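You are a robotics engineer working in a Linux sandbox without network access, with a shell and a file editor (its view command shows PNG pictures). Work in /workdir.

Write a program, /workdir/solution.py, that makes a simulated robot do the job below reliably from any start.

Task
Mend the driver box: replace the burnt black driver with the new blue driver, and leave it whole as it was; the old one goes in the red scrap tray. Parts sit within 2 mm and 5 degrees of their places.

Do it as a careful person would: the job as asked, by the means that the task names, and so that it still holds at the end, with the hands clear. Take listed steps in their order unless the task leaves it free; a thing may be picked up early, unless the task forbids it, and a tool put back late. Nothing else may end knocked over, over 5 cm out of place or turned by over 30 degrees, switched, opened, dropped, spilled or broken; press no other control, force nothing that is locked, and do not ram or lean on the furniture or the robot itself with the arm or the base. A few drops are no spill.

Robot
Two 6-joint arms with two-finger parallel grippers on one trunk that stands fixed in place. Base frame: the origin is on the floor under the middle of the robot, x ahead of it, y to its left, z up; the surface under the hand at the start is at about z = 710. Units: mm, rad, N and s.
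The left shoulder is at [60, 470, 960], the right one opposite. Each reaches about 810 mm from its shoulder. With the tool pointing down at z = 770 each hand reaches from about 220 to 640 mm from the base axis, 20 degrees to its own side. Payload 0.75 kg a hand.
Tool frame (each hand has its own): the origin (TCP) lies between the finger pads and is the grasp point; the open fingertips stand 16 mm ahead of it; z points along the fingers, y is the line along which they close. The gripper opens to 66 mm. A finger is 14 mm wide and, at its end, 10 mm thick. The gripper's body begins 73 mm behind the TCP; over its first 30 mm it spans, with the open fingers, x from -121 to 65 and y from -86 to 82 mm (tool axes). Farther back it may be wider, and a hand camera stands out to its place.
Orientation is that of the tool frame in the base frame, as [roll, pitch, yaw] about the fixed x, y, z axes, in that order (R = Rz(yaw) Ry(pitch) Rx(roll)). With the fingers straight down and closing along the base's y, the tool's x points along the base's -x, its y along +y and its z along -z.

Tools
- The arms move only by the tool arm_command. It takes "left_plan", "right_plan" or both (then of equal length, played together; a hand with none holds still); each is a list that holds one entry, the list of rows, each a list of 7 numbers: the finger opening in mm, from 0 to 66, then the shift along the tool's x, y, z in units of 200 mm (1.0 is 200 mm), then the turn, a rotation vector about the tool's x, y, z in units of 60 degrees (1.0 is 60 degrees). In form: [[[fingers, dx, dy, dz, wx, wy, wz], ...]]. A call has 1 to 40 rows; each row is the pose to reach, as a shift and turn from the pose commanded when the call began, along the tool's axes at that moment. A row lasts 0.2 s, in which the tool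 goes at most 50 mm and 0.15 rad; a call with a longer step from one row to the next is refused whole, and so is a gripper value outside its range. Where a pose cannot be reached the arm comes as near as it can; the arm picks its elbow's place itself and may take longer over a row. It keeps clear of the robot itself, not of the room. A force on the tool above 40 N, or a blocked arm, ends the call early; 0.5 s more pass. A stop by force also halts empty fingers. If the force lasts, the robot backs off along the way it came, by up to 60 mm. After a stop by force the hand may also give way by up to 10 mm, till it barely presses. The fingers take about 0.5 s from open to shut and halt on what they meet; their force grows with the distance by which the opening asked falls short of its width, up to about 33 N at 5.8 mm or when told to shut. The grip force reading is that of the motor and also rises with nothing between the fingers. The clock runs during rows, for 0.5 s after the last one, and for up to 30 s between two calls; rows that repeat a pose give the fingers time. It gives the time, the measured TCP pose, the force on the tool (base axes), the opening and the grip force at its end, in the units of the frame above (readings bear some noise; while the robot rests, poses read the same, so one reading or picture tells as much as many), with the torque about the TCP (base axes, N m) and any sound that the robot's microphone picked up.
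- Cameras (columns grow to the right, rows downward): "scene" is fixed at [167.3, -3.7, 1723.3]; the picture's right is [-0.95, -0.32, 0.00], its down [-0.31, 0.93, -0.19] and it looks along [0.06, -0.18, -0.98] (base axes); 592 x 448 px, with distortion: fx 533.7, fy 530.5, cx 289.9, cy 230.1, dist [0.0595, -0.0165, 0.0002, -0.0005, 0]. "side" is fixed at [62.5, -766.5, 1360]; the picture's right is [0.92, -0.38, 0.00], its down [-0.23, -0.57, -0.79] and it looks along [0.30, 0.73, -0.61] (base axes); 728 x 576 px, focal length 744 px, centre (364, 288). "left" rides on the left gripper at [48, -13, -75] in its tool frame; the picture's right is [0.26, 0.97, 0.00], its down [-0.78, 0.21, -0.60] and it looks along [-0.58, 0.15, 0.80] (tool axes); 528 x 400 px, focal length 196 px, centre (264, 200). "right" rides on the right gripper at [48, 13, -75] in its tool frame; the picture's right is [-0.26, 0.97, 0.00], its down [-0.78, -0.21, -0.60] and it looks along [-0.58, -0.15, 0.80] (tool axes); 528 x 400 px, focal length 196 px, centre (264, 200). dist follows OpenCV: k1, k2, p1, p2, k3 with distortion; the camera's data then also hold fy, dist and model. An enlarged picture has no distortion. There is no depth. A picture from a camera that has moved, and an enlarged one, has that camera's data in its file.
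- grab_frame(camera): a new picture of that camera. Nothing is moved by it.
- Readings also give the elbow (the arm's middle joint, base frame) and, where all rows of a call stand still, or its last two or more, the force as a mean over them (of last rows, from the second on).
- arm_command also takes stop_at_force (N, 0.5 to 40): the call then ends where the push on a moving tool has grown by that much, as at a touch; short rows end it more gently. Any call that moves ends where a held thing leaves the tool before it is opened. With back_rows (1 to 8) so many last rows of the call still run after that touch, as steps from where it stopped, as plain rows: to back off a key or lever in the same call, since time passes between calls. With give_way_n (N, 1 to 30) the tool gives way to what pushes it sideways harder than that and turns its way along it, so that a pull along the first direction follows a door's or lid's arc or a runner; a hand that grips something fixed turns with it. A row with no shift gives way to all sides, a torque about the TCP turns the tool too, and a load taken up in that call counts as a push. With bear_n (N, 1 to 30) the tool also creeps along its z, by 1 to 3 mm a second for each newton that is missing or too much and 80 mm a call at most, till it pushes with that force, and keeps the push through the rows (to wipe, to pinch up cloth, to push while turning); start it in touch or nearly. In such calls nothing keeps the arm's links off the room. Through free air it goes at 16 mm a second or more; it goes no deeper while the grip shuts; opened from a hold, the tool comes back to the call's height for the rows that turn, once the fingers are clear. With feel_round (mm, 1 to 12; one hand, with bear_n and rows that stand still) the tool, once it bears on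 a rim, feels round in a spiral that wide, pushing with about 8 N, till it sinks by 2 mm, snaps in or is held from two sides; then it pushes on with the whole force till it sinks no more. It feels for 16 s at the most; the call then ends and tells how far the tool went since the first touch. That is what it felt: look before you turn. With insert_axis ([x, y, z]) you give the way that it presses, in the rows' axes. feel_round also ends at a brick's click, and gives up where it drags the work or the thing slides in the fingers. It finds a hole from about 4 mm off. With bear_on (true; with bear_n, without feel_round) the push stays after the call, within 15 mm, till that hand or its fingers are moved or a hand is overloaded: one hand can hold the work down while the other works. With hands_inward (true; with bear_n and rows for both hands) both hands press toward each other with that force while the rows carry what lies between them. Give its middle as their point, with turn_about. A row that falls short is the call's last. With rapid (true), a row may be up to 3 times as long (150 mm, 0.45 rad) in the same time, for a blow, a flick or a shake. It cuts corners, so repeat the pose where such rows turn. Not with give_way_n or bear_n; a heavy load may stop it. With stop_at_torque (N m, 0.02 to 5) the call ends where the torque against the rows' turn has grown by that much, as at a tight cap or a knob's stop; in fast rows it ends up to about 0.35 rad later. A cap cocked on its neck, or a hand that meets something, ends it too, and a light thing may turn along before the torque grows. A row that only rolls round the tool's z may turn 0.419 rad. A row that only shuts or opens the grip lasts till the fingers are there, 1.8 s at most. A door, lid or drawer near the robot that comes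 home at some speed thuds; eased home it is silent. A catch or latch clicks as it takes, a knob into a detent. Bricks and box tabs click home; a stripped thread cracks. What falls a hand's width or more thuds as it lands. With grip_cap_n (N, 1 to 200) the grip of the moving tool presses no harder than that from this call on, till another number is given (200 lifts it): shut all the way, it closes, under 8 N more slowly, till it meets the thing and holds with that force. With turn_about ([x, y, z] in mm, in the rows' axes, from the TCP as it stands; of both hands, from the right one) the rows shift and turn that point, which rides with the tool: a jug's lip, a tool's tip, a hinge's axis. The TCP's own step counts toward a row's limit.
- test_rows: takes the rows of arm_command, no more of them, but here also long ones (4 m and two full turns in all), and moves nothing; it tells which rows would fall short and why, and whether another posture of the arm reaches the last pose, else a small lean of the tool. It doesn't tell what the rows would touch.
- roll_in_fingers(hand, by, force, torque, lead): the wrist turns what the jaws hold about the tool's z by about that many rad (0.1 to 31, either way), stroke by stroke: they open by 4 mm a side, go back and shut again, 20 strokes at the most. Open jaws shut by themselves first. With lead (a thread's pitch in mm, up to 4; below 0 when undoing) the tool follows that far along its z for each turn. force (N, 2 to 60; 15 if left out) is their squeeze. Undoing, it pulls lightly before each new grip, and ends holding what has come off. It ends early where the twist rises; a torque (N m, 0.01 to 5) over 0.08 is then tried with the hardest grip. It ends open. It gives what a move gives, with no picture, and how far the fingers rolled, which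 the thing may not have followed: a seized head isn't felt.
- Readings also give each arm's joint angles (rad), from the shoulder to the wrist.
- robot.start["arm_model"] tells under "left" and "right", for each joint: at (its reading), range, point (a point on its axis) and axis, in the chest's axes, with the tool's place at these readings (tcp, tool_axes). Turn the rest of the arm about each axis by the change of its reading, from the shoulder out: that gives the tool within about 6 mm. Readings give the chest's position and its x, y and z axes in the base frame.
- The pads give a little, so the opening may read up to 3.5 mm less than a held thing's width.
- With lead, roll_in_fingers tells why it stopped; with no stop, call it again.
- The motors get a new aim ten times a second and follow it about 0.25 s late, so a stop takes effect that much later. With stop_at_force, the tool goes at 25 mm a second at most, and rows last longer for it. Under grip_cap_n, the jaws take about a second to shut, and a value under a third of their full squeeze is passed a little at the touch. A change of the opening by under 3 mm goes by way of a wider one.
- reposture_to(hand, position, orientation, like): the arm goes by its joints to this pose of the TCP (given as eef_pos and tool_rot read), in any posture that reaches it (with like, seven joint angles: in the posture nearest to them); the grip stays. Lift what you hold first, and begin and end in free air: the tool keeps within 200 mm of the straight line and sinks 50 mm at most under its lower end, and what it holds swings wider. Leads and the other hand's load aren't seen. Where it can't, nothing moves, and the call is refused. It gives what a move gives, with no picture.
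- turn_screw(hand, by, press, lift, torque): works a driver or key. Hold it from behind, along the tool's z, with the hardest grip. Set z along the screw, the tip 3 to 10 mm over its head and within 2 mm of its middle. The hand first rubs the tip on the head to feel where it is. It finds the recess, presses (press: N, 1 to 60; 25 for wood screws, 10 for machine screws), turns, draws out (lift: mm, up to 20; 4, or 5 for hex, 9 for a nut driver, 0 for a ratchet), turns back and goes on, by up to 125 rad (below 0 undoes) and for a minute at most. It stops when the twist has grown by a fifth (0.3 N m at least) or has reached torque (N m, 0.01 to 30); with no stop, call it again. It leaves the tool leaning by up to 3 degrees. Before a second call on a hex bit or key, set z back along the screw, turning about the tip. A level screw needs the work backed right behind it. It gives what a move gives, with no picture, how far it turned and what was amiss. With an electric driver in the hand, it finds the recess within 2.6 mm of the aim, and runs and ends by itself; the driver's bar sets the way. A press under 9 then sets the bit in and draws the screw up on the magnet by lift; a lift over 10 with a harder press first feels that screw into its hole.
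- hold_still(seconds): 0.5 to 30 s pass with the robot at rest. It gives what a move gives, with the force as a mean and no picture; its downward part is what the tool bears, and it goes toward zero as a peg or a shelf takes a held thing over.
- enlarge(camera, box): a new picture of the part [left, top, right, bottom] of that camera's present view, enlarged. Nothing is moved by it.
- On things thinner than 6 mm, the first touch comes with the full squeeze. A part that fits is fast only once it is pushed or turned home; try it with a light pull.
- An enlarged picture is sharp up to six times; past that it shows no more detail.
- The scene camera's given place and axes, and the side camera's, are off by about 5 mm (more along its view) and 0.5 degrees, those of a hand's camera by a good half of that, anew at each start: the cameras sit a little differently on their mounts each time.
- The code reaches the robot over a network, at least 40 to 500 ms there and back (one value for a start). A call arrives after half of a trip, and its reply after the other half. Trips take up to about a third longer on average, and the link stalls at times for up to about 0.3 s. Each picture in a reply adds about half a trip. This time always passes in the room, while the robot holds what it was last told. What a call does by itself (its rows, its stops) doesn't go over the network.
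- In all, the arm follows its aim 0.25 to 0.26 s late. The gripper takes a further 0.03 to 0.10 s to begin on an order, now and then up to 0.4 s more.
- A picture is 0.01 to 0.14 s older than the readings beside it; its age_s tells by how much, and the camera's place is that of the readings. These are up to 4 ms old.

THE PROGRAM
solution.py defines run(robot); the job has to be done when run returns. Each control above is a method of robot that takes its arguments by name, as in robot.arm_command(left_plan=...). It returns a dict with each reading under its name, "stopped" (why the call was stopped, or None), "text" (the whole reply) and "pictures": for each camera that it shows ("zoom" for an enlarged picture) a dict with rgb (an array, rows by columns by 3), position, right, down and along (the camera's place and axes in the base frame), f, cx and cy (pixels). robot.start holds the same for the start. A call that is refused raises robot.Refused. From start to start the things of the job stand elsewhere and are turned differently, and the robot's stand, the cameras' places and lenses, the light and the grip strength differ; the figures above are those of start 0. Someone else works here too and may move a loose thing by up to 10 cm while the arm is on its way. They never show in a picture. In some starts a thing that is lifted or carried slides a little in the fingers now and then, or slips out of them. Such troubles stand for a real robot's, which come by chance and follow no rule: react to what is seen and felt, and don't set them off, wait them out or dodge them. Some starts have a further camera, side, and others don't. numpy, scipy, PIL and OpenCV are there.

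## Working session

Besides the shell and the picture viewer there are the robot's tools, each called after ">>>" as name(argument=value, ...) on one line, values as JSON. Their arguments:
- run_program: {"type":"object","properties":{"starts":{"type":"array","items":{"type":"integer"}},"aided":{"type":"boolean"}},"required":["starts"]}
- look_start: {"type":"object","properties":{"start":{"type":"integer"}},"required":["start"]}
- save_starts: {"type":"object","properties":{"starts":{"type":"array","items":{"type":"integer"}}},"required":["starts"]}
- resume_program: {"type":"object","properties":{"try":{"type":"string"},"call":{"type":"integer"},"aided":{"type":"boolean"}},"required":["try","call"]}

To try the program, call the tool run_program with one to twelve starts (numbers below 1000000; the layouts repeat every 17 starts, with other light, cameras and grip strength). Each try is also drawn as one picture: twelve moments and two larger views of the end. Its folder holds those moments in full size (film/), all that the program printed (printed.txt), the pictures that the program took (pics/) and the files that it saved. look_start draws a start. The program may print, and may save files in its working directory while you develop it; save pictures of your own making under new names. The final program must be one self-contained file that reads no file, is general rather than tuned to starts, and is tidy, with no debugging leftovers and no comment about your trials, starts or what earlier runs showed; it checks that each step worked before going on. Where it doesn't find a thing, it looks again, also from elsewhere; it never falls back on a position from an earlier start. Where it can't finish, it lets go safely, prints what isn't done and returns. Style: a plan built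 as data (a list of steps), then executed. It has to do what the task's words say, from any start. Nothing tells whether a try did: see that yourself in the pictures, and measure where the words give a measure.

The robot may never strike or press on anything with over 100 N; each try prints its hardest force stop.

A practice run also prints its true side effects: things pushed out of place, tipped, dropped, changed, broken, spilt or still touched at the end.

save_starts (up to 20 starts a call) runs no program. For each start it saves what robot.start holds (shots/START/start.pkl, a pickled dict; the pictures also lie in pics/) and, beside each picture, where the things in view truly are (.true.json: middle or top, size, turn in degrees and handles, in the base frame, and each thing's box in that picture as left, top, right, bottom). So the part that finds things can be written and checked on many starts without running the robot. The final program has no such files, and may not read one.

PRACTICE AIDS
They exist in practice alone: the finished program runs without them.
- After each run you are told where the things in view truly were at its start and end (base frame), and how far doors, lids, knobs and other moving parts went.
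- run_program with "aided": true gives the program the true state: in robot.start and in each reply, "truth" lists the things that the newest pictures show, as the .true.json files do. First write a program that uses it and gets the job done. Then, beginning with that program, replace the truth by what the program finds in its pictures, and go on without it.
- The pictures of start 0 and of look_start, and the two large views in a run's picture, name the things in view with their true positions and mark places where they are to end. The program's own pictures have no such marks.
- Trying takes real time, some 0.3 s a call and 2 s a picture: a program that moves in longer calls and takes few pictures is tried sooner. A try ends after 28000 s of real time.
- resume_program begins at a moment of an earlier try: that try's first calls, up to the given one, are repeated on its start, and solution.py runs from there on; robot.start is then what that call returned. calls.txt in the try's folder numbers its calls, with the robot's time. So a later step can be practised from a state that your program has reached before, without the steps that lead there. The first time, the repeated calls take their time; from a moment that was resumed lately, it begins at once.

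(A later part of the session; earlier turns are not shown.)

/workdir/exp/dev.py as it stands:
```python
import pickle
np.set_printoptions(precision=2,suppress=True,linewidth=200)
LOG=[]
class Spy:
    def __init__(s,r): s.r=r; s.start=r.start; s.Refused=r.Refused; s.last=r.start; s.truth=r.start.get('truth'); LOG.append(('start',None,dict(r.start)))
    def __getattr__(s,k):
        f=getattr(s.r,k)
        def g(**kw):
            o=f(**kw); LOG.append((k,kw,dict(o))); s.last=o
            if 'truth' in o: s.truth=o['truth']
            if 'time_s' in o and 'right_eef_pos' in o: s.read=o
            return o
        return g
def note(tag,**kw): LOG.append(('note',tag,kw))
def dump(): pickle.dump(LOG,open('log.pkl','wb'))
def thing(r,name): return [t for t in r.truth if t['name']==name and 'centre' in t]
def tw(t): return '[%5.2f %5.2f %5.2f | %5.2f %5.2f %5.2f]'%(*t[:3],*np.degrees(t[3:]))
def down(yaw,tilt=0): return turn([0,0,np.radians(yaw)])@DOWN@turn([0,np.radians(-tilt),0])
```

```bash
cd /workdir; wc -l src/*; cat mk.sh; cat src/a_geometry.py src/b_vision.py
```

```text
   76 src/a_geometry.py
  389 src/b_vision.py
  127 src/c_models.py
   60 src/d_kinematics.py
  143 src/e_hand.py
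  104 src/f_bench.py
  161 src/g_planner.py
 1060 total
#!/bin/bash
# usage: mk.sh exp-file  -> experiment build
cat src/[a-e]_*.py exp/dev.py "$@" > solution.py
from collections import namedtuple
from copy import copy
from functools import lru_cache
from itertools import product

import cv2
import numpy as np
from scipy.spatial import ConvexHull
from scipy.spatial.transform import Rotation

# ---------------------------------------------------------------- poses (4 x 4 matrices, mm)


def turn(vector):
    return Rotation.from_rotvec(vector).as_matrix()


def turn_vector(matrix):
    return Rotation.from_matrix(matrix[:3, :3]).as_rotvec()


def pose(position=(0, 0, 0), rotation=None):
    T = np.eye(4)
    T[:3, 3] = position
    if rotation is not None:
        T[:3, :3] = rotation
    return T


def flat_pose(x, y, z, yaw=0.0):
    return pose((x, y, z), turn((0, 0, yaw)))


def inverse(T):
    return pose(-T[:3, :3].T @ T[:3, 3], T[:3, :3].T)


def apply(T, points):
    return np.asarray(points, float) @ T[:3, :3].T + T[:3, 3]


def shifted(T, shift):
    return pose(shift) @ T


def raised(T, height):
    return shifted(T, (0, 0, height))


def nudged(T, twist, about=None):
    """T shifted by twist[:3] and turned by twist[3:] (base axes) about a point, by default its origin."""
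    about = T[:3, 3] if about is None else about
    R = turn(twist[3:])
    return pose(about + twist[:3] - R @ about, R) @ T


def twist_between(A, B, point=(0, 0, 0)):
    """The shift of a point of A's frame, and the turn, that take A to B (base axes)."""
    return np.r_[apply(B, point) - apply(A, point), turn_vector(B[:3, :3] @ A[:3, :3].T)]


def between(A, B, reach, angle):
    """Evenly spaced poses after A up to B, no farther apart than reach (mm) and angle (rad)."""
    twist = twist_between(A, B)
    count = max(1, int(np.ceil(max(length(twist[:3]) / reach, length(twist[3:]) / angle))))
    return [nudged(A, twist * (k + 1) / count) for k in range(count)]


def yaw_of(T):
    return np.arctan2(T[1, 0], T[0, 0])


def length(vector):
    return float(np.linalg.norm(vector))


# ---------------------------------------------------------------- pictures and the fitting of shapes

NOTHING, YELLOW, BLUE, RED, GREEN, WHITE, DARK, METAL, HOLE, SCREEN = range(10)


def ramp(value, low, high):
    return np.clip((value - low) / (high - low), 0.0, 1.0)


def colour_shares(rgb):
    """How yellow, blue, red and green each pixel is (0 to 1), indexed by material in the last axis."""
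    r, g, b = np.moveaxis(rgb, -1, 0)
    top = np.maximum(np.maximum(r, g), b) + 12.0
    shares = np.zeros(rgb.shape[:-1] + (GREEN + 1,), np.float32)
    shares[..., YELLOW] = ramp((np.minimum(r, g) - b) / top, 0.12, 0.45) * ramp((r - g) / top, -0.25, -0.08)
    shares[..., BLUE] = ramp((b - r) / top, 0.15, 0.40) * ramp((b - g) / top, 0.02, 0.15)
    shares[..., RED] = ramp((r - g) / top, 0.20, 0.42) * ramp((g - b) / top, 0.35, 0.18)
    shares[..., GREEN] = ramp((g - r) / top, 0.06, 0.25) * ramp((g - b) / top, 0.0, 0.10)
    return shares


class View:
    """A picture with its camera."""

    def __init__(self, picture):
        self.rgb = picture["rgb"].astype(np.float32)
        self.size = np.array(self.rgb.shape[1::-1], float)
        self.eye = np.array(picture["position"], float)
        left, _, right = np.linalg.svd(np.array([picture[k] for k in ("right", "down", "along")], float))
        self.axes = left @ right
        self.focal = np.array([picture["f"], picture.get("fy", picture["f"])], float)
        self.centre = np.array([picture["cx"], picture["cy"]], float)
        self.radial = np.array(picture.get("dist", np.zeros(5)), float)[[0, 1, 4]]
        self.blurred = {}
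        self.screens = []

    def carried(self, T):
        """The same picture with its camera moved by T."""
        view = copy(self)
        view.eye, view.axes = apply(T, self.eye), self.axes @ T[:3, :3].T
        view.screens = [(shape, T @ place) for shape, place in self.screens]
        return view

    def tint(self, colour):
        """How much (0 to 1) of a colour each pixel has. DARK stands for grey that is darker than its surroundings."""
        shares = colour_shares(self.rgb)
        if colour != DARK:
            return shares[..., colour]
        light = cv2.GaussianBlur(self.rgb.max(-1), (0, 0), 0.7) + 4.0
        width = 2 * int(min(60, 0.05 * self.focal[0])) + 1
        around = cv2.blur(cv2.morphologyEx(light, cv2.MORPH_CLOSE, np.ones((2 * width + 1,) * 2)), (width, width))
        return ramp(light / around, 0.7, 0.45) * (1 - shares.max(-1))

    def unhidden(self, bodies=()):
        """1 for each pixel that shows neither the camera's own fingers nor one of the bodies."""
        bodies = self.screens + list(bodies)
        if not bodies:
            return np.ones(self.rgb.shape[:2], np.float32)
        columns, rows = np.meshgrid(*(np.arange(2.0, n, 4.0) for n in self.size))
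        depth = cast_all(bodies, self.eye, self.rays(np.stack([columns.ravel(), rows.ravel()], 1)))[0]
        free = np.isinf(depth).reshape(rows.shape).astype(np.float32)
        return cv2.resize(free, self.rgb.shape[1::-1], interpolation=cv2.INTER_LINEAR).round()

    def stretch(self, xy):
        r2 = (xy ** 2).sum(-1, keepdims=True)
        return 1 + r2 * (self.radial[0] + r2 * (self.radial[1] + r2 * self.radial[2]))

    def project(self, points):
        local = (np.asarray(points, float) - self.eye) @ self.axes.T
        depth = np.maximum(local[..., 2], 1e-3)
        xy = np.clip(local[..., :2] / depth[..., None], -8, 8)
        return xy * self.stretch(np.clip(xy, -0.9, 0.9)) * self.focal + self.centre, depth

    def rays(self, pixels):
        """Directions whose multiples by a depth lead from the eye to what the pixels show."""
        xy = seen = (np.asarray(pixels, float) - self.centre) / self.focal
        for _ in range(4 if self.radial.any() else 0):
            xy = seen / self.stretch(xy)
        return xy @ self.axes[:2] + self.axes[2]

    def on_level(self, pixels, z):
        rays = self.rays(pixels)
        return self.eye + rays * ((z - self.eye[2]) / rays[..., 2:])

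    def inside(self, pixels, margin=0.0):
        return np.all((pixels >= margin) & (pixels <= self.size - margin), -1)

    def sample(self, pixels, blur=0.0):
        blur = round(2 * blur) / 2
        if blur not in self.blurred:
            self.blurred[blur] = cv2.GaussianBlur(self.rgb, (0, 0), blur) if blur else self.rgb
        return sample_image(self.blurred[blur], pixels)


def sample_image(image, pixels):
    grid = (pixels.reshape(-1, 2) - 0.5).astype(np.float32)
    padded = np.zeros((-(-len(grid) // 512) * 512, 2), np.float32)
    padded[:len(grid)] = grid
    values = cv2.remap(image, padded.reshape(-1, 512, 2), None, cv2.INTER_LINEAR, borderMode=cv2.BORDER_REPLICATE)
    return values.reshape(len(padded), -1)[:len(grid)].reshape(pixels.shape[:-1] + image.shape[2:])


class Shape:
    """Blocks (x0, x1, y0, y1, z0, z1, material, traced) and convex hulls (corners, material, traced edges).

    Points along the traced edges are looked for in pictures; the rest only hides what lies behind it.
    """

    def __init__(self, blocks=(), hulls=(), spacing=1.0):
        self.blocks = list(blocks)
        table = np.array([b[:7] for b in self.blocks], float).reshape(-1, 7)
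        self.low, self.high = table[:, 0:6:2], table[:, 1:6:2]
        self.materials = table[:, 6].astype(int)
        self.hulls = [(np.unique(ConvexHull(c).equations.round(6), axis=0), m) for c, m, _ in hulls]
        lines = [line for b in self.blocks if b[7] for line in block_edges(b)]
        lines += [(c[i], c[j]) for c, _, edges in hulls for i, j in edges]
        corners = np.vstack([self.low, self.high] + [c for c, _, _ in hulls])
        self.corners = np.array(list(product(*zip(corners.min(0), corners.max(0)))))
        self.middle = self.corners.mean(0)
        self.lines = np.array(lines, float).reshape(-1, 2, 3)
        spans = self.lines[:, 1] - self.lines[:, 0]
        counts = np.maximum(1, np.round(np.linalg.norm(spans, axis=1) / spacing)).astype(int)
        self.line_of = np.repeat(np.arange(len(counts)), counts)
        self.place_on_line = np.arange(counts.sum()) - np.repeat(np.cumsum(counts) - counts, counts)
        self.share = (self.place_on_line + 0.5) / counts[self.line_of]
        self.points = self.lines[self.line_of, 0] + self.share[:, None] * spans[self.line_of]
        self.steps = (spans / counts[:, None])[self.line_of]

    def cast(self, T, eye, rays):
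        """Depth, material and face number of the first surface along each ray."""
        start = apply(inverse(T), eye).astype(np.float32)
        rays = (rays @ T[:3, :3]).astype(np.float32)
        rays[np.abs(rays) < 1e-7] = 1e-7
        each = np.arange(len(rays))
        depth = np.full(len(rays), np.inf)
        material, face = np.zeros(len(rays), int), np.zeros(len(rays), int)
        if self.blocks:
            entries, leave = [], np.inf
            for k in range(3):
                a = (self.low[:, k] - start[k]).astype(np.float32) / rays[:, k, None]
                b = (self.high[:, k] - start[k]).astype(np.float32) / rays[:, k, None]
                entries.append(np.minimum(a, b))
                leave = np.minimum(leave, np.maximum(a, b))
            enter = np.maximum(np.maximum(entries[0], entries[1]), entries[2])
            enter[(enter > leave) | (enter < 0)] = np.inf
            first = enter.argmin(1)
            depth = enter[each, first].astype(float)
            hit = np.isfinite(depth)
            material = self.materials[first] * hit
            face = (1 + np.argmax([e[each, first] for e in entries], 0)) * hit
        for planes, stuff in self.hulls:
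            slope = rays @ planes[:, :3].T
            crossing = -(planes[:, :3] @ start + planes[:, 3]) / np.where(np.abs(slope) < 1e-9, 1e-9, slope)
            entering = np.where(slope < 0, crossing, -np.inf)
            enter = entering.max(1)
            hit = (enter <= np.where(slope >= 0, crossing, np.inf).min(1)) & (enter > 0) & (enter < depth)
            depth[hit], material[hit], face[hit] = enter[hit], stuff, 4 + entering.argmax(1)[hit]
        return depth, material, face


def block_edges(block):
    spans = [block[0:2], block[2:4], block[4:6]]
    if spans[2][1] - spans[2][0] < 0.2:
        spans[2] = spans[2][1:]
    for axis in range(3):
        if len(spans[axis]) == 2:
            for rest in product(*(spans[k] for k in range(3) if k != axis)):
                yield [rest[:axis] + (end,) + rest[axis:] for end in spans[axis]]


def cast_all(bodies, eye, rays):
    depth, material, face = bodies[0][0].cast(bodies[0][1], eye, rays)
    for shape, T in bodies[1:]:
        d, m, f = shape.cast(T, eye, rays)
        nearer = d < depth
        depth[nearer], material[nearer], face[nearer] = d[nearer], m[nearer], f[nearer]
    return depth, material, face


Edges = namedtuple("Edges", "view index normals behind ahead")
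Match = namedtuple("Match", "view index normals pixels weights expected")
Fit = namedtuple("Fit", "pose share count")


def visible_edges(shape, T, view, others, creases=True):
    """The shape's edge points that the view shows clearly, with the materials on their two sides.

    Creases, the edges within one material, are easily mistaken for one another from afar.
    """
    points = apply(T, shape.points)
    pixels, depth = view.project(points)
    along = view.project(points + 0.1 * shape.steps @ T[:3, :3].T)[0] - pixels
    pitch = 10 * np.linalg.norm(along, axis=1) + 1e-6
    every = np.ceil(4.0 / pitch).astype(int)
    index = np.flatnonzero(view.inside(pixels, 4) & (depth > 15) & (shape.place_on_line % every == every // 2))
    pixels, depth = pixels[index], depth[index]
    normals = along[index, ::-1] * (-10, 10) / pitch[index, None]
    probes = pixels + np.array([-1.8, -0.3, 0.3, 1.8])[:, None, None] * normals
    hits = cast_all([(shape, T)] + view.screens + list(others), view.eye, view.rays(probes.reshape(-1, 2)))
    far, material, face = (h.reshape(4, -1) for h in hits)
    far = np.minimum(far, 1e5)
    label = material * 64 + face
    slack = 0.4 + 2.5 * depth / view.focal[0]
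    clear = (label[0] == label[1]) & (label[2] == label[3]) & (label[1] != label[2])
    clear &= np.abs(np.minimum(far[1], far[2]) - depth) < slack
    clear &= (material[1] != SCREEN) & (material[2] != SCREEN)
    clear &= (material[1] != material[2]) | (np.isin(material[1], (BLUE, WHITE)) & creases)
    clear &= np.isin(material[1:3], (NOTHING, METAL)).sum(0) < 2
    return Edges(view, index[clear], normals[clear], material[1][clear], material[2][clear])


BRIGHTNESS = np.array([0, 1, 0, 0, 0, 2, -2, 0, -1, 0])


def edge_scores(profiles, behind, ahead):
    """How well each place along a colour profile passes from the one material to the other."""
    shares = colour_shares(profiles)
    light = np.log(profiles.mean(-1) + 12.0)
    rise = light[:, 4:] - light[:, :-4]
    total, terms = np.zeros(rise.shape), np.zeros(len(rise))
    for material, sign in ((behind, -1), (ahead, 1)):
        tinted = (material >= YELLOW) & (material <= GREEN) & (behind != ahead)
        own = shares[np.arange(len(shares)), :, np.where(tinted, material, 0)]
        total += sign * (own[:, 4:] - own[:, :-4])
        terms += tinted
    order = np.sign(BRIGHTNESS[ahead] - BRIGHTNESS[behind])
    total += np.tanh(2.5 * order[:, None] * rise)
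    terms += order != 0
    plain = terms == 0
    total[plain] = 0.6 * np.tanh(3.0 * np.abs(rise[plain]))
    return total / np.maximum(terms, 1)[:, None]


def match_edges(shape, T, edges, reach):
    """Look for each edge point across its edge, up to reach (mm) away."""
    view = edges.view
    pixels, depth = view.project(apply(T, shape.points[edges.index]))
    radius = np.maximum(2.5, reach * view.focal[0] / depth)
    step = float(np.clip(np.median(radius) / 10, 0.8, 4.0))
    half = int(min(24, np.ceil(radius.max() / step))) + 2
    offsets = step * np.arange(-half, half + 1)
    line = pixels[:, None] + offsets[:, None] * edges.normals[:, None]
    aside = step * edges.normals[:, None, ::-1] * (1.3, -1.3)
    blur = 0.5 * step if step > 1 else 0.0
    profiles = sum(view.sample(line + k * aside, blur) for k in (-1, 0, 1)) / 3
    slope = np.linalg.norm(profiles[:, 2:] - profiles[:, :-2], axis=-1)
    peak = (slope[:, 1:-1] >= slope[:, :-2]) & (slope[:, 1:-1] > slope[:, 2:]) & (slope[:, 1:-1] > 3)
    distance = np.abs(offsets[2:-2]) / radius[:, None]
    score = edge_scores(profiles, edges.behind, edges.ahead)
    rated = score * peak * (distance <= 1) * (1 - 0.5 * distance ** 2) * view.inside(line[:, 2:-2], 2)
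    each, best = np.arange(len(rated)), rated.argmax(1)
    a, b, c = (slope[each, best + k] for k in range(3))
    found = offsets[best + 2] + step * np.clip(0.5 * (c - a) / np.maximum(2 * b - a - c, 1e-6), -0.5, 0.5)
    good = rated[each, best] > 0.12
    pixels = pixels + found[:, None] * edges.normals
    weights = np.minimum(1.0, 1.5 * score[each, best]) / step ** 2
    return Match(view, edges.index[good], edges.normals[good], pixels[good], weights[good], len(good))


def edge_errors(points, match):
    pixels, depth = match.view.project(points)
    return ((pixels - match.pixels) * match.normals).sum(1), depth


def fit_shape(shape, T, views, reaches, leeway, others=(), prior=None, pivot=None):
    """Move a shape till its edges lie on the pictures' edges.

    reaches: the search distances (mm) of the rounds. leeway: the shift (mm) and the turn about the pivot (rad)
    by which the pose may differ from the prior one. others: (shape, pose) pairs that may hide it or lie behind it.
    """
    prior = T if prior is None else prior
    centre = shape.middle if pivot is None else apply(inverse(prior), pivot)
    stiffness = np.diag(1.0 / np.asarray(leeway, float) ** 2)
    probe = np.array([0.05] * 3 + [5e-4] * 3)
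    agreeing = expected = 0
    for reach in reaches:
        edges = [e for e in (visible_edges(shape, T, v, others, reach <= 1) for v in views) if len(e.index)]
        matches = [match_edges(shape, T, e, reach) for e in edges]
        expected = sum(m.expected for m in matches)
        for scale in (0.6, 0.4, 0.3, 0.25, 0.2):
            about = apply(T, centre)
            moved = [nudged(T, twist, about) for twist in np.diag(probe)]
            normal, pull, agreeing = stiffness.copy(), stiffness @ twist_between(T, prior, centre), 0
            for m in matches:
                local = shape.points[m.index]
                error, depth = edge_errors(apply(T, local), m)
                slopes = np.stack([edge_errors(apply(M, local), m)[0] - error for M in moved], 1) / probe
                per_mm = m.view.focal[0] / depth
                width = np.maximum(0.6, scale * reach * per_mm)
                weights = m.weights / (1 + (error / width) ** 2) ** 2 / (1 + (0.15 * per_mm) ** 2)
                normal += slopes.T @ (slopes * weights[:, None])
                pull -= slopes.T @ (weights * error)
                agreeing += int((np.abs(error) < np.maximum(0.9, 0.25 * per_mm)).sum())
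            T = nudged(T, np.linalg.solve(normal, pull), about)
    return Fit(T, agreeing / max(expected, 1), agreeing)


Pattern = namedtuple("Pattern", "colour points weights")


def pattern(colour, coloured, plain, spacing=12.0):
    """Strokes (strings of points) on a thing that have a colour, and strokes on or by it that lack it."""
    groups = []
    for strokes in (coloured, plain):
        legs = [(a, b) for stroke in strokes for a, b in zip(np.array(stroke, float), np.array(stroke[1:], float))]
        groups.append(np.vstack([np.linspace(a, b, int(length(b - a) / spacing) + 1, False) for a, b in legs]))
    weights = [np.full(len(group), sign / len(group)) for group, sign in zip(groups, (1, -1))]
    return Pattern(colour, np.vstack(groups), np.concatenate(weights))


def find_pattern(wanted, views, z, middle, reach, yaws, hidden_by=(), count=1, cell=5.0):
    """The best places (score up to 1, pose) for a pattern that stands at the height z within reach of middle."""
    margin = int(np.linalg.norm(wanted.points[:, :2], axis=1).max() / cell) + 2
    xs, ys = (m + cell * np.arange(-int(r / cell) - margin, int(r / cell) + margin + 1) for m, r in zip(middle, reach))
    grid = np.stack(np.meshgrid(xs, ys, [0.0], indexing="ij"), -1)[:, :, 0]
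    layers = []
    for view in views:
        free = view.unhidden(hidden_by)
        layers.append(np.dstack([view.tint(wanted.colour) * free, free]))
    heights, level_of = np.unique(np.round(wanted.points[:, 2] / 7) * 7, return_inverse=True)
    maps = []
    for height in heights:
        total = 0
        for view, layer in zip(views, layers):
            pixels, depth = view.project(grid + (0, 0, z + height))
            total = total + sample_image(layer, pixels) * (view.inside(pixels) & (depth > 20))[..., None]
        maps.append(cv2.GaussianBlur(total[..., 0] / np.maximum(total[..., 1], 1), (0, 0), 0.8))
    nx, ny = len(xs) - 2 * margin, len(ys) - 2 * margin
    scores = np.zeros((len(yaws), nx, ny), np.float32)
    for score, yaw in zip(scores, yaws):
        cells = np.round(apply(flat_pose(0, 0, 0, yaw), wanted.points)[:, :2] / cell).astype(int) + margin
        for (i, j), level, weight in zip(cells, level_of, wanted.weights):
            score += weight * maps[level][i:i + nx, j:j + ny]
    found = []
    for _ in range(count):
        k, i, j = np.unravel_index(scores.argmax(), scores.shape)
        found.append((float(scores[k, i, j]), flat_pose(xs[margin + i], ys[margin + j], z, yaws[k])))
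        scores[:, max(0, i - margin // 2):i + margin // 2, max(0, j - margin // 2):j + margin // 2] = -1
    return found


def small_spots(view, colour, z, hidden_by=()):
    """Where (at the height z) the view shows a patch of a colour that is as large as a driver, and how surely."""
    tint = view.tint(colour) * view.unhidden(hidden_by)
    patches = cv2.morphologyEx((tint > 0.3).astype(np.uint8), cv2.MORPH_CLOSE, np.ones((3, 3), np.uint8))
    count, labels, _, middles = cv2.connectedComponentsWithStats(patches)
    amounts = np.bincount(labels.ravel(), tint.ravel(), count)
    spots = []
    for middle, amount in zip(middles[1:] + 0.5, amounts[1:]):
        point = view.on_level(middle, z)
        depth = view.project(point)[1]
        area = amount * depth ** 3 / length(point - view.eye) / view.focal.prod()
        if depth > 20 and 15 < area < 1100:
            spots.append((min(1.0, area / 120), point))
    return spots


class Likeness:
    """Compares the colours about a point of a view with those that a shape would show there."""

    def __init__(self, view, point, radius, colours, hidden_by=()):
        middle, depth = view.project(point)
        steps = np.linspace(-1, 1, 36) * radius * view.focal[0] / depth
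        self.view, self.colours = view, colours
        self.pixels = middle + np.stack(np.meshgrid(steps, steps), -1).reshape(-1, 2)
        self.rays = view.rays(self.pixels)
        layers = np.dstack([view.tint(colour) for colour in colours] + [view.unhidden(hidden_by)])
        layers[..., :-1] *= layers[..., -1:]
        self.layers = cv2.GaussianBlur(layers, (0, 0), max(0.5, 0.3 * (steps[1] - steps[0])))

    def sample(self, pixels):
        return sample_image(self.layers, pixels) * self.view.inside(pixels)[:, None]

    def rate(self, shape, T, slide=False):
        """The overlap (0 to 1) of the colours, and the pose. With slide, the first colour's middles are matched."""
        material = shape.cast(T, self.view.eye, self.rays)[1]
        drawn = material[:, None] == np.array(self.colours)
        seen = self.sample(self.pixels)
        if slide and drawn[:, 0].any() and seen[:, 0].sum() > 1:
            shift = np.average(self.pixels, 0, seen[:, 0]) - self.pixels[drawn[:, 0]].mean(0)
            seen = self.sample(self.pixels + shift)
            middle = apply(T, shape.middle)
            T = shifted(T, self.view.on_level(self.view.project(middle)[0] + shift, middle[2]) - middle)
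        counted = material != SCREEN
        drawn, seen = (drawn * seen[:, -1:])[counted], seen[counted, :-1]
        common, either = np.minimum(drawn, seen).sum(0), np.maximum(drawn, seen).sum(0)
        return float(np.average(common / (either + 3), weights=np.sqrt(either + 1))), T
```

```bash
cd /workdir; cat src/c_models.py src/d_kinematics.py src/e_hand.py
```

```text
# ---------------------------------------------------------------- the things of the job (mm)

TABLE_Z = 710.0
BOARD_Z = TABLE_Z + 42.0
SLOTS = (-57.0, -19.0, 19.0, 57.0)
SEAT_Z = 3.0
PIN_LENGTH = 5.9
SINK_MIDDLE = 1.05
DRIVER_HEIGHT = 24.75
HOOD_HEIGHT = 35.0


def driver_blocks(burnt=False, pins=True):
    """A driver stands on the tips of its pins; its yellow end points along -x."""
    sink, board = (DARK, DARK) if burnt else (BLUE, RED)
    blocks = [(-11.95, 11.95, -9, 9, 8.4, 9.9, board, True),
              (-11.95, -6.85, -9, 9, 9.9, 9.95, YELLOW, True),
              (-11, -7.4, -1.8, 1.8, 9.9, 11.2, SCREEN, False),
              (-5.85, 7.95, -6.46, 6.46, 9.9, 13.4, sink, True)]
    blocks += [(-5.85, 7.95, y - 0.68, y + 0.68, 13.4, DRIVER_HEIGHT, sink, True) for y in np.linspace(-5.78, 5.78, 5)]
    for y in (-6.35, 6.35):
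        blocks.append((-10.2, 10.2, y - 1.27, y + 1.27, PIN_LENGTH, 8.4, DARK, True))
        if pins:
            blocks.append((-9.3, 9.3, y - 0.4, y + 0.4, 0, PIN_LENGTH, SCREEN, False))
    return blocks


def placed(blocks, x, y, z):
    return [tuple(np.add(b[:6], (x, x, y, y, z, z))) + b[6:] for b in blocks]


@lru_cache
def box_shape(drivers):
    """The box's origin is the middle of its board. drivers: "good", "unknown" or None for each slot."""
    blocks = [(-55, 55, -100, 100, -42, -1.6, METAL, False), (-49.8, 49.8, -94.6, 94.6, -1.6, 0, GREEN, True)]
    blocks += [(-20.3, 20.3, y - 2.1, y + 2.1, 0, 8.2, DARK, True) for y in (-78.6, 78.6)]
    for y, driver in zip(SLOTS, drivers):
        slot = [(-18.1, -12.95, -9.6, 9.6, 0, 0.05, YELLOW, True),
                (33.15, 43.05, -13, 3.9, 0, 8.75, WHITE, True),
                (34, 43, 8, 17, 0, 11.3, SCREEN, False)]
        slot += [(-11.5, 11.5, row - 2.3, row + 2.3, 0, 8.55, DARK, True) for row in (-6.35, 6.35)]
        if driver == "unknown":
            slot.append((-12.5, 12.5, -9.5, 9.5, 8.6, SEAT_Z + DRIVER_HEIGHT, SCREEN, False))
        elif driver:
            slot += placed(driver_blocks(pins=False), 0, 0, SEAT_Z)
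        blocks += placed(slot, 0, y, 0)
    return Shape(blocks)


def hood_blocks():
    slots = [(-15, 15, y - 2, y + 2, HOOD_HEIGHT, HOOD_HEIGHT + 0.03, HOLE, True) for y in range(-70, 71, 10)]
    return [(-24, 24, -85, 85, 0, HOOD_HEIGHT, WHITE, True)] + slots


def finger_shape(opening, material=DARK):
    """The last 30 mm of both fingers, about the point between their pads."""
    hulls = []
    for side in (-1, 1):
        corners = []
        for back in (0, 30):
            front, rear = 4.94 + 0.19 * back, -4.94 - 0.36 * back
            inner, outer = opening / 2 - 0.17 + 0.106 * back, opening / 2 + 1.51 + 0.458 * back
            outline = ((front, inner), (front, outer), (rear, outer), (rear, inner))
            corners += [(x, side * (y + 0.011 * x), 16 - back + 0.043 * x) for x, y in outline]
        edges = [(i, (i + 1) % 4) for i in range(4)] + [(i, i + 4) for i in range(4)]
        hulls.append((np.array(corners), material, edges))
    return Shape(hulls=hulls)


def finger_screen(opening):
    """All that the fingers may hide from their own camera."""
    hulls = []
    for side in (-1, 1):
        corners = []
        for back, inner, outer, front, rear in ((-0.6, -0.6, 2.2, 5.4, -5.6), (30, 2.2, 16.5, 11.2, -17),
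                                                (45, 3.5, 36, 19, -40), (70, 5, 50, 24, -70)):
            corners += [(x, side * (opening / 2 + y), 16 - back) for x in (front, rear) for y in (inner, outer)]
        hulls += [(np.array(corners[k:k + 8]), SCREEN, []) for k in (0, 4, 8)]
    return Shape(hulls=hulls)


NEW_DRIVER = Shape(driver_blocks(), spacing=0.5)
BURNT_DRIVER = Shape(driver_blocks(burnt=True), spacing=0.5)
HOOD = Shape(hood_blocks())
CLOSED_BOX = Shape(box_shape((None,) * 4).blocks + hood_blocks())


def ring(x, y, z):
    return [(x, y, z), (-x, y, z), (-x, -y, z), (x, -y, z), (x, y, z)]


def on_leaflet(*points):
    """Points of the leaflet's sheet, each given by how far it is to the left and up from the middle of its foot."""
    return [(up * np.sin(LEAFLET_LEAN), left, up * np.cos(LEAFLET_LEAN)) for left, up in points]


LEAFLET_LEAN = 0.468
BOX_PATTERN = pattern(GREEN, [[(28, -90, 0), (-45, -90, 0), (-45, 90, 0), (28, 90, 0)], [(-32, -85, 0), (-32, 85, 0)],
                              [(47, -90, 0), (47, 90, 0)]],
                      [ring(60, 105, 0), ring(14, 76, HOOD_HEIGHT), [(38, -62, 7), (38, 60, 7)]])
HOOD_PATTERN = pattern(DARK, [ring(8, 68, HOOD_HEIGHT)], [ring(22, 82, HOOD_HEIGHT)], 7.0)
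SCRAP_PATTERN = pattern(RED, [ring(44, 49, 25), ring(30, 35, 14)], [ring(60, 65, 25), ring(60, 65, 0)], 8.0)
SPARES_PATTERN = pattern(GREEN, [ring(35, 40, 7), ring(20, 25, 7)], [ring(47, 52, 7)], 8.0)
LEAFLET_PATTERN = pattern(
    GREEN, [on_leaflet((178, 215), (90, 188)), on_leaflet((165, 232), (85, 212)), on_leaflet((42, 212), (-46, 187)),
            on_leaflet((-88, 207), (-178, 183)), on_leaflet((174, 82), (48, 43), (28, 86)),
            on_leaflet((-18, 29), (-183, 29), (-183, 104), (-18, 104), (-18, 29))],
    [on_leaflet((195, 150), (-195, 150)), on_leaflet((195, 285), (-195, 285)), on_leaflet((3, 15), (3, 130)),
     on_leaflet((155, 110), (55, 82)), on_leaflet((-35, 66), (-170, 66)), on_leaflet((190, 45), (90, 15)),
     on_leaflet((200, 20), (200, 270)), on_leaflet((-202, 20), (-202, 270))])
LEAFLET = Shape(hulls=[(np.array([(x, y, z) for x, z in ((-12, 0), (134, 285), (200, 0)) for y in (-220, 220)]),
                        SCREEN, [])])


def resting(axis, degrees):
    """A driver's pose when it has rolled over by an angle and lies on a level surface."""
    R = turn(np.radians(degrees) * np.array(axis))
    corners = np.array([corner for b in driver_blocks() for corner in product(b[0:2], b[2:4], b[4:6])]) @ R.T
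    return pose((*-(R @ (0, 0, 14))[:2], -corners[:, 2].min()), R)


UPRIGHT = np.eye(4)
LYING = [resting((1, 0, 0), 99.7), resting((1, 0, 0), -99.7), resting((0, 1, 0), 105), resting((0, 1, 0), -112.3)]
PROPPED = [resting(axis, degrees) for axis in ((1, 0, 0), (0, 1, 0)) for degrees in (-74, 74)]
UPSIDE_DOWN = resting((1, 0, 0), 180)


# ---------------------------------------------------------------- the arms' kinematics

DOWN = np.diag([-1.0, 1.0, -1.0])


def pointing_down(heading=0.0, tilt=0.0):
    """A tool orientation: the hand camera looks along heading, and tilt swings the fingers that way too."""
    return turn((0, 0, heading)) @ DOWN @ turn((0, -tilt, 0))


class Chain:
    """An arm with a ball wrist, elbow up. Its joints: swing, shoulder, elbow, forearm roll, wrist, hand roll."""

    FLANGE = turn((0, -np.pi / 2, 0)) @ DOWN

    def __init__(self, start, side):
        model = start["arm_model"][side]
        chest = pose(start["chest position"], np.array(start["chest axes"], float).T)
        _, shoulder, _, elbow, _, wrist, _ = apply(chest, model["point"])
        self.shoulder = shoulder
        self.upper_arm, self.forearm = length(elbow - shoulder), length(wrist - elbow)
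        self.hand = length(apply(chest, model["tcp"]) - wrist)
        self.most_bend, self.most_roll = model["range"][5][1], model["range"][6][1]

    def span(self, T):
        return T[..., :3, 3] - self.hand * T[..., :3, 2] - self.shoulder

    def joints(self, T):
        """The joint angles for one tool pose or an array of them."""
        x, y, z = np.moveaxis(self.span(T), -1, 0)
        a, b = self.upper_arm, self.forearm
        elbow = np.arccos(np.clip((x * x + y * y + z * z - a * a - b * b) / (2 * a * b), -1, 0.9995))
        swing = np.arctan2(y, x)
        shoulder = -np.arctan2(z, np.hypot(x, y)) - np.arctan2(b * np.sin(elbow), a + b * np.cos(elbow))
        forearm = Rotation.from_euler("ZY", np.stack([swing, shoulder + elbow], -1)).as_matrix()
        M = np.swapaxes(forearm, -1, -2) @ T[..., :3, :3] @ self.FLANGE.T
        wrist = np.arctan2(M[..., 1, 0], -M[..., 2, 0]), np.arccos(np.clip(M[..., 0, 0], -1, 1))
        return np.stack([swing, shoulder, elbow, *wrist, np.arctan2(M[..., 0, 1], M[..., 0, 2])], -1)

    def forward(self, joints):
        """The tool's pose and its Jacobian (mm, rad)."""
        R, point, axes, points = np.eye(3), self.shoulder, [], []
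        links = (0, self.upper_arm, self.forearm, 0, 0, self.hand)
        for axis, angle, link in zip(np.eye(3)[[2, 1, 1, 0, 1, 0]], joints, links):
            axes.append(R @ axis)
            points.append(point)
            R = R @ turn(axis * angle)
            point = point + link * R[:, 0]
        return pose(point, R @ self.FLANGE), np.hstack([np.cross(axes, point - np.array(points)), axes]).T

    def strain(self, T):
        """0 for an easy pose, 1 at the bounds of what the arm does well, more beyond them."""
        span = np.linalg.norm(self.span(T), axis=-1)
        _, _, _, twist, bend, roll = np.moveaxis(self.joints(T), -1, 0)
        full = self.upper_arm + self.forearm
        return np.max([(span - full + 66) / 52, (290 - span) / 80, (np.abs(twist) - 0.8) / 0.7,
                       (0.7 - bend) / 0.4, (bend - self.most_bend + 0.4) / 0.28,
                       (np.abs(roll) - self.most_roll + 0.6) / 0.42, np.zeros_like(span)], axis=0)


# ---------------------------------------------------------------- one arm with its gripper and camera

OPEN, SHUT = 66.0, 0.0


class Trouble(Exception):
    """Something did not go as meant."""


class Hand:
    """Moves the fingers to poses in the room as the hand's own camera sees it.

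    The joints are soft and stick, so each rests somewhere in a band about its aim. The middles and widths of the
    bands are learnt from the readings, and the aim runs ahead of each joint by what that joint lags.
    """

    HALF_BANDS = np.array([3.0, 20.0, 5.0, 3.5, 5.5, 3.5]) * 1e-3
    STIFFNESS = np.array([100.0, 150.0, 170.0, 80.0, 80.0, 15.0]) * 1e3

    def __init__(self, robot, side):
        self.robot, self.side = robot, side
        self.chain = Chain(robot.start, side)
        self.take_readings(robot.start)
        self.camera = View(robot.start["pictures"][side]).carried(inverse(self.reading))
        self.aim = self.reading.copy()
        self.opening = min(OPEN, self.width)
        self.fingers = pose((3.7, 0.0, -1.5))
        self.fingers_found = False
        self.bias = np.zeros(6)
        self.play = np.stack([np.zeros(6), self.HALF_BANDS], 1)
        self.doubt = np.array([np.diag([0.02, 0.2 * half]) ** 2 for half in self.HALF_BANDS])
        self.heard = ""

    def take_readings(self, reply):
        own = {key[len(self.side) + 1:]: value for key, value in reply.items() if key.startswith(self.side + "_")}
        self.reading = pose(own["eef_pos"], Rotation.from_euler("xyz", own["tool_rot"]).as_matrix())
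        self.joints = self.chain.joints(self.reading)
        self.width = own["grip_width"]

    @property
    def pose(self):
        """Where the fingers are in the room: the reading, put right by what the camera has shown."""
        return self.as_seen(self.reading)

    def as_seen(self, reading):
        return nudged(reading @ self.fingers, self.bias)

    def as_read(self, T):
        """What the arm reads with the fingers at a pose, or at each of an array of poses."""
        T = np.array(T)
        T[..., :3, :3] = turn(-self.bias[3:]) @ T[..., :3, :3]
        T[..., :3, 3] -= self.bias[:3]
        return T @ inverse(self.fingers)

    def correct(self, change):
        """Take in that the fingers, and all that their camera has just shown, really lie off by a change."""
        self.bias = twist_between(self.reading @ self.fingers, change @ self.pose)

    def look(self, points=None):
        """A picture from the hand's camera; with points, an enlarged one of the part that holds them."""
        if points is None:
            picture = self.robot.grab_frame(camera=self.side)["pictures"][self.side]
        else:
            picture = enlarged(self.robot, self.side, self.camera.carried(self.pose @ inverse(self.fingers)), points)
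        view = View(picture).carried(self.pose @ inverse(self.reading @ self.fingers))
        view.screens = [(finger_screen(self.width), self.pose)]
        return view

    def find_fingers(self):
        """The camera sits a little differently each time; its picture of the open fingers tells how."""
        view = self.look(apply(self.pose, list(product((-16, 12), (-46, 46), (-12, 24)))))
        view.screens = []
        fit = fit_shape(finger_shape(self.width), self.pose, [view], (7, 5, 3, 2, 1, 0.6), [3] * 3 + [0.004] * 3)
        if fit.share > 0.65:
            self.fingers, self.fingers_found = self.fingers @ inverse(self.pose) @ fit.pose, True

    def send(self, aims, opening):
        """Command a string of aims, cut into such rows and calls as the robot takes."""
        rows = [T for A, B in zip([self.aim] + aims, aims) for T in between(A, B, 48.0, 0.145)]
        self.opening, self.heard = float(opening), ""
        for first in range(0, len(rows), 40):
            batch = rows[first:first + 40]
            steps = [inverse(self.aim) @ aim for aim in batch]
            plan = [[self.opening, *(s[:3, 3] / 200).tolist(), *(turn_vector(s) / np.radians(60)).tolist()]
                    for s in steps]
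            reply = self.robot.arm_command(**{self.side + "_plan": [plan]})
            self.take_readings(reply)
            self.heard += " ".join(line for line in reply["text"].splitlines() if line.startswith("heard"))
            if reply["stopped"]:
                way = [T for A, B in zip([self.aim] + batch, batch) for T in between(A, B, 3.0, 0.02)]
                self.aim = min(way, key=lambda T: length(twist_between(T, self.reading) * (1, 1, 1, 99, 99, 99)))
                self.doubt[:, 0, 0] = 0.02 ** 2
                raise Trouble(f"the {self.side} arm {reply['stopped']}")
            self.aim = batch[-1]

    def move(self, *poses, opening=None, pace=30.0, push=0.0, touching=False):
        """Go through poses in straight lines, by pace (mm) a row, then build up a push (N, upward) on the last."""
        last, setout = self.reading, self.joints
        heading, extreme, aims = np.zeros(6), setout, []
        for goal in map(self.as_read, poses):
            for T in between(last, goal, pace, min(0.13, pace / 150)):
                joints = self.chain.joints(T)
                turned = np.abs(joints - extreme) > 1e-3
                heading = np.where(turned, np.sign(joints - extreme), heading)
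                extreme = np.where(turned, joints, extreme)
                J = self.chain.forward(joints)[1]
                aims.append(nudged(T, J @ (heading * self.play[:, 1] - self.play[:, 0])))
            last = goal
        if push:
            aims += between(aims[-1], nudged(aims[-1], J @ (J[2] * push / self.STIFFNESS)), 2.5, 0.02)
        self.send(aims + aims[-1:] * (1 if pace < 15 else 3), self.opening if opening is None else opening)
        if not touching:
            self.learn_play(heading, length(self.joints - setout))

    def learn_play(self, heading, travel):
        lag = self.joints - self.chain.joints(self.aim)
        for j in range(6):
            self.doubt[j] += np.diag([0.03 * travel + 3e-4, 0.1 * travel * self.HALF_BANDS[j] + 1e-4]) ** 2
            sense = np.array([1.0, -heading[j]])
            noise = 3e-3 + (0 if heading[j] else self.play[j, 1])
            gain = self.doubt[j] @ sense / (sense @ self.doubt[j] @ sense + noise ** 2)
            self.play[j] += gain * (lag[j] - sense @ self.play[j])
            self.doubt[j] -= np.outer(gain, sense @ self.doubt[j])
        self.play[:, 1] = np.clip(self.play[:, 1], 0.6 * self.HALF_BANDS, 1.6 * self.HALF_BANDS)

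    def ease(self):
        """Stop pushing: aim each joint at the middle of its band, where it gives way to both sides alike."""
        self.move(self.pose, pace=10, touching=True)

    def grip(self, opening):
        self.ease()
        self.send([self.aim] * 4, opening)


def enlarged(robot, camera, view, points):
    """A sharper picture of the part of a camera's view that holds the points."""
    pixels = np.clip(view.project(points)[0], 0, view.size)
    share = np.clip((np.ptp(pixels, axis=0) / view.size).max(), 1 / 6, 0.95)
    half = np.floor(share * view.size / 2)
    middle = np.round(np.clip((pixels.min(0) + pixels.max(0)) / 2, half, view.size - half))
    return robot.enlarge(camera=camera, box=[int(v) for v in np.r_[middle - half, middle + half]])["pictures"]["zoom"]
```

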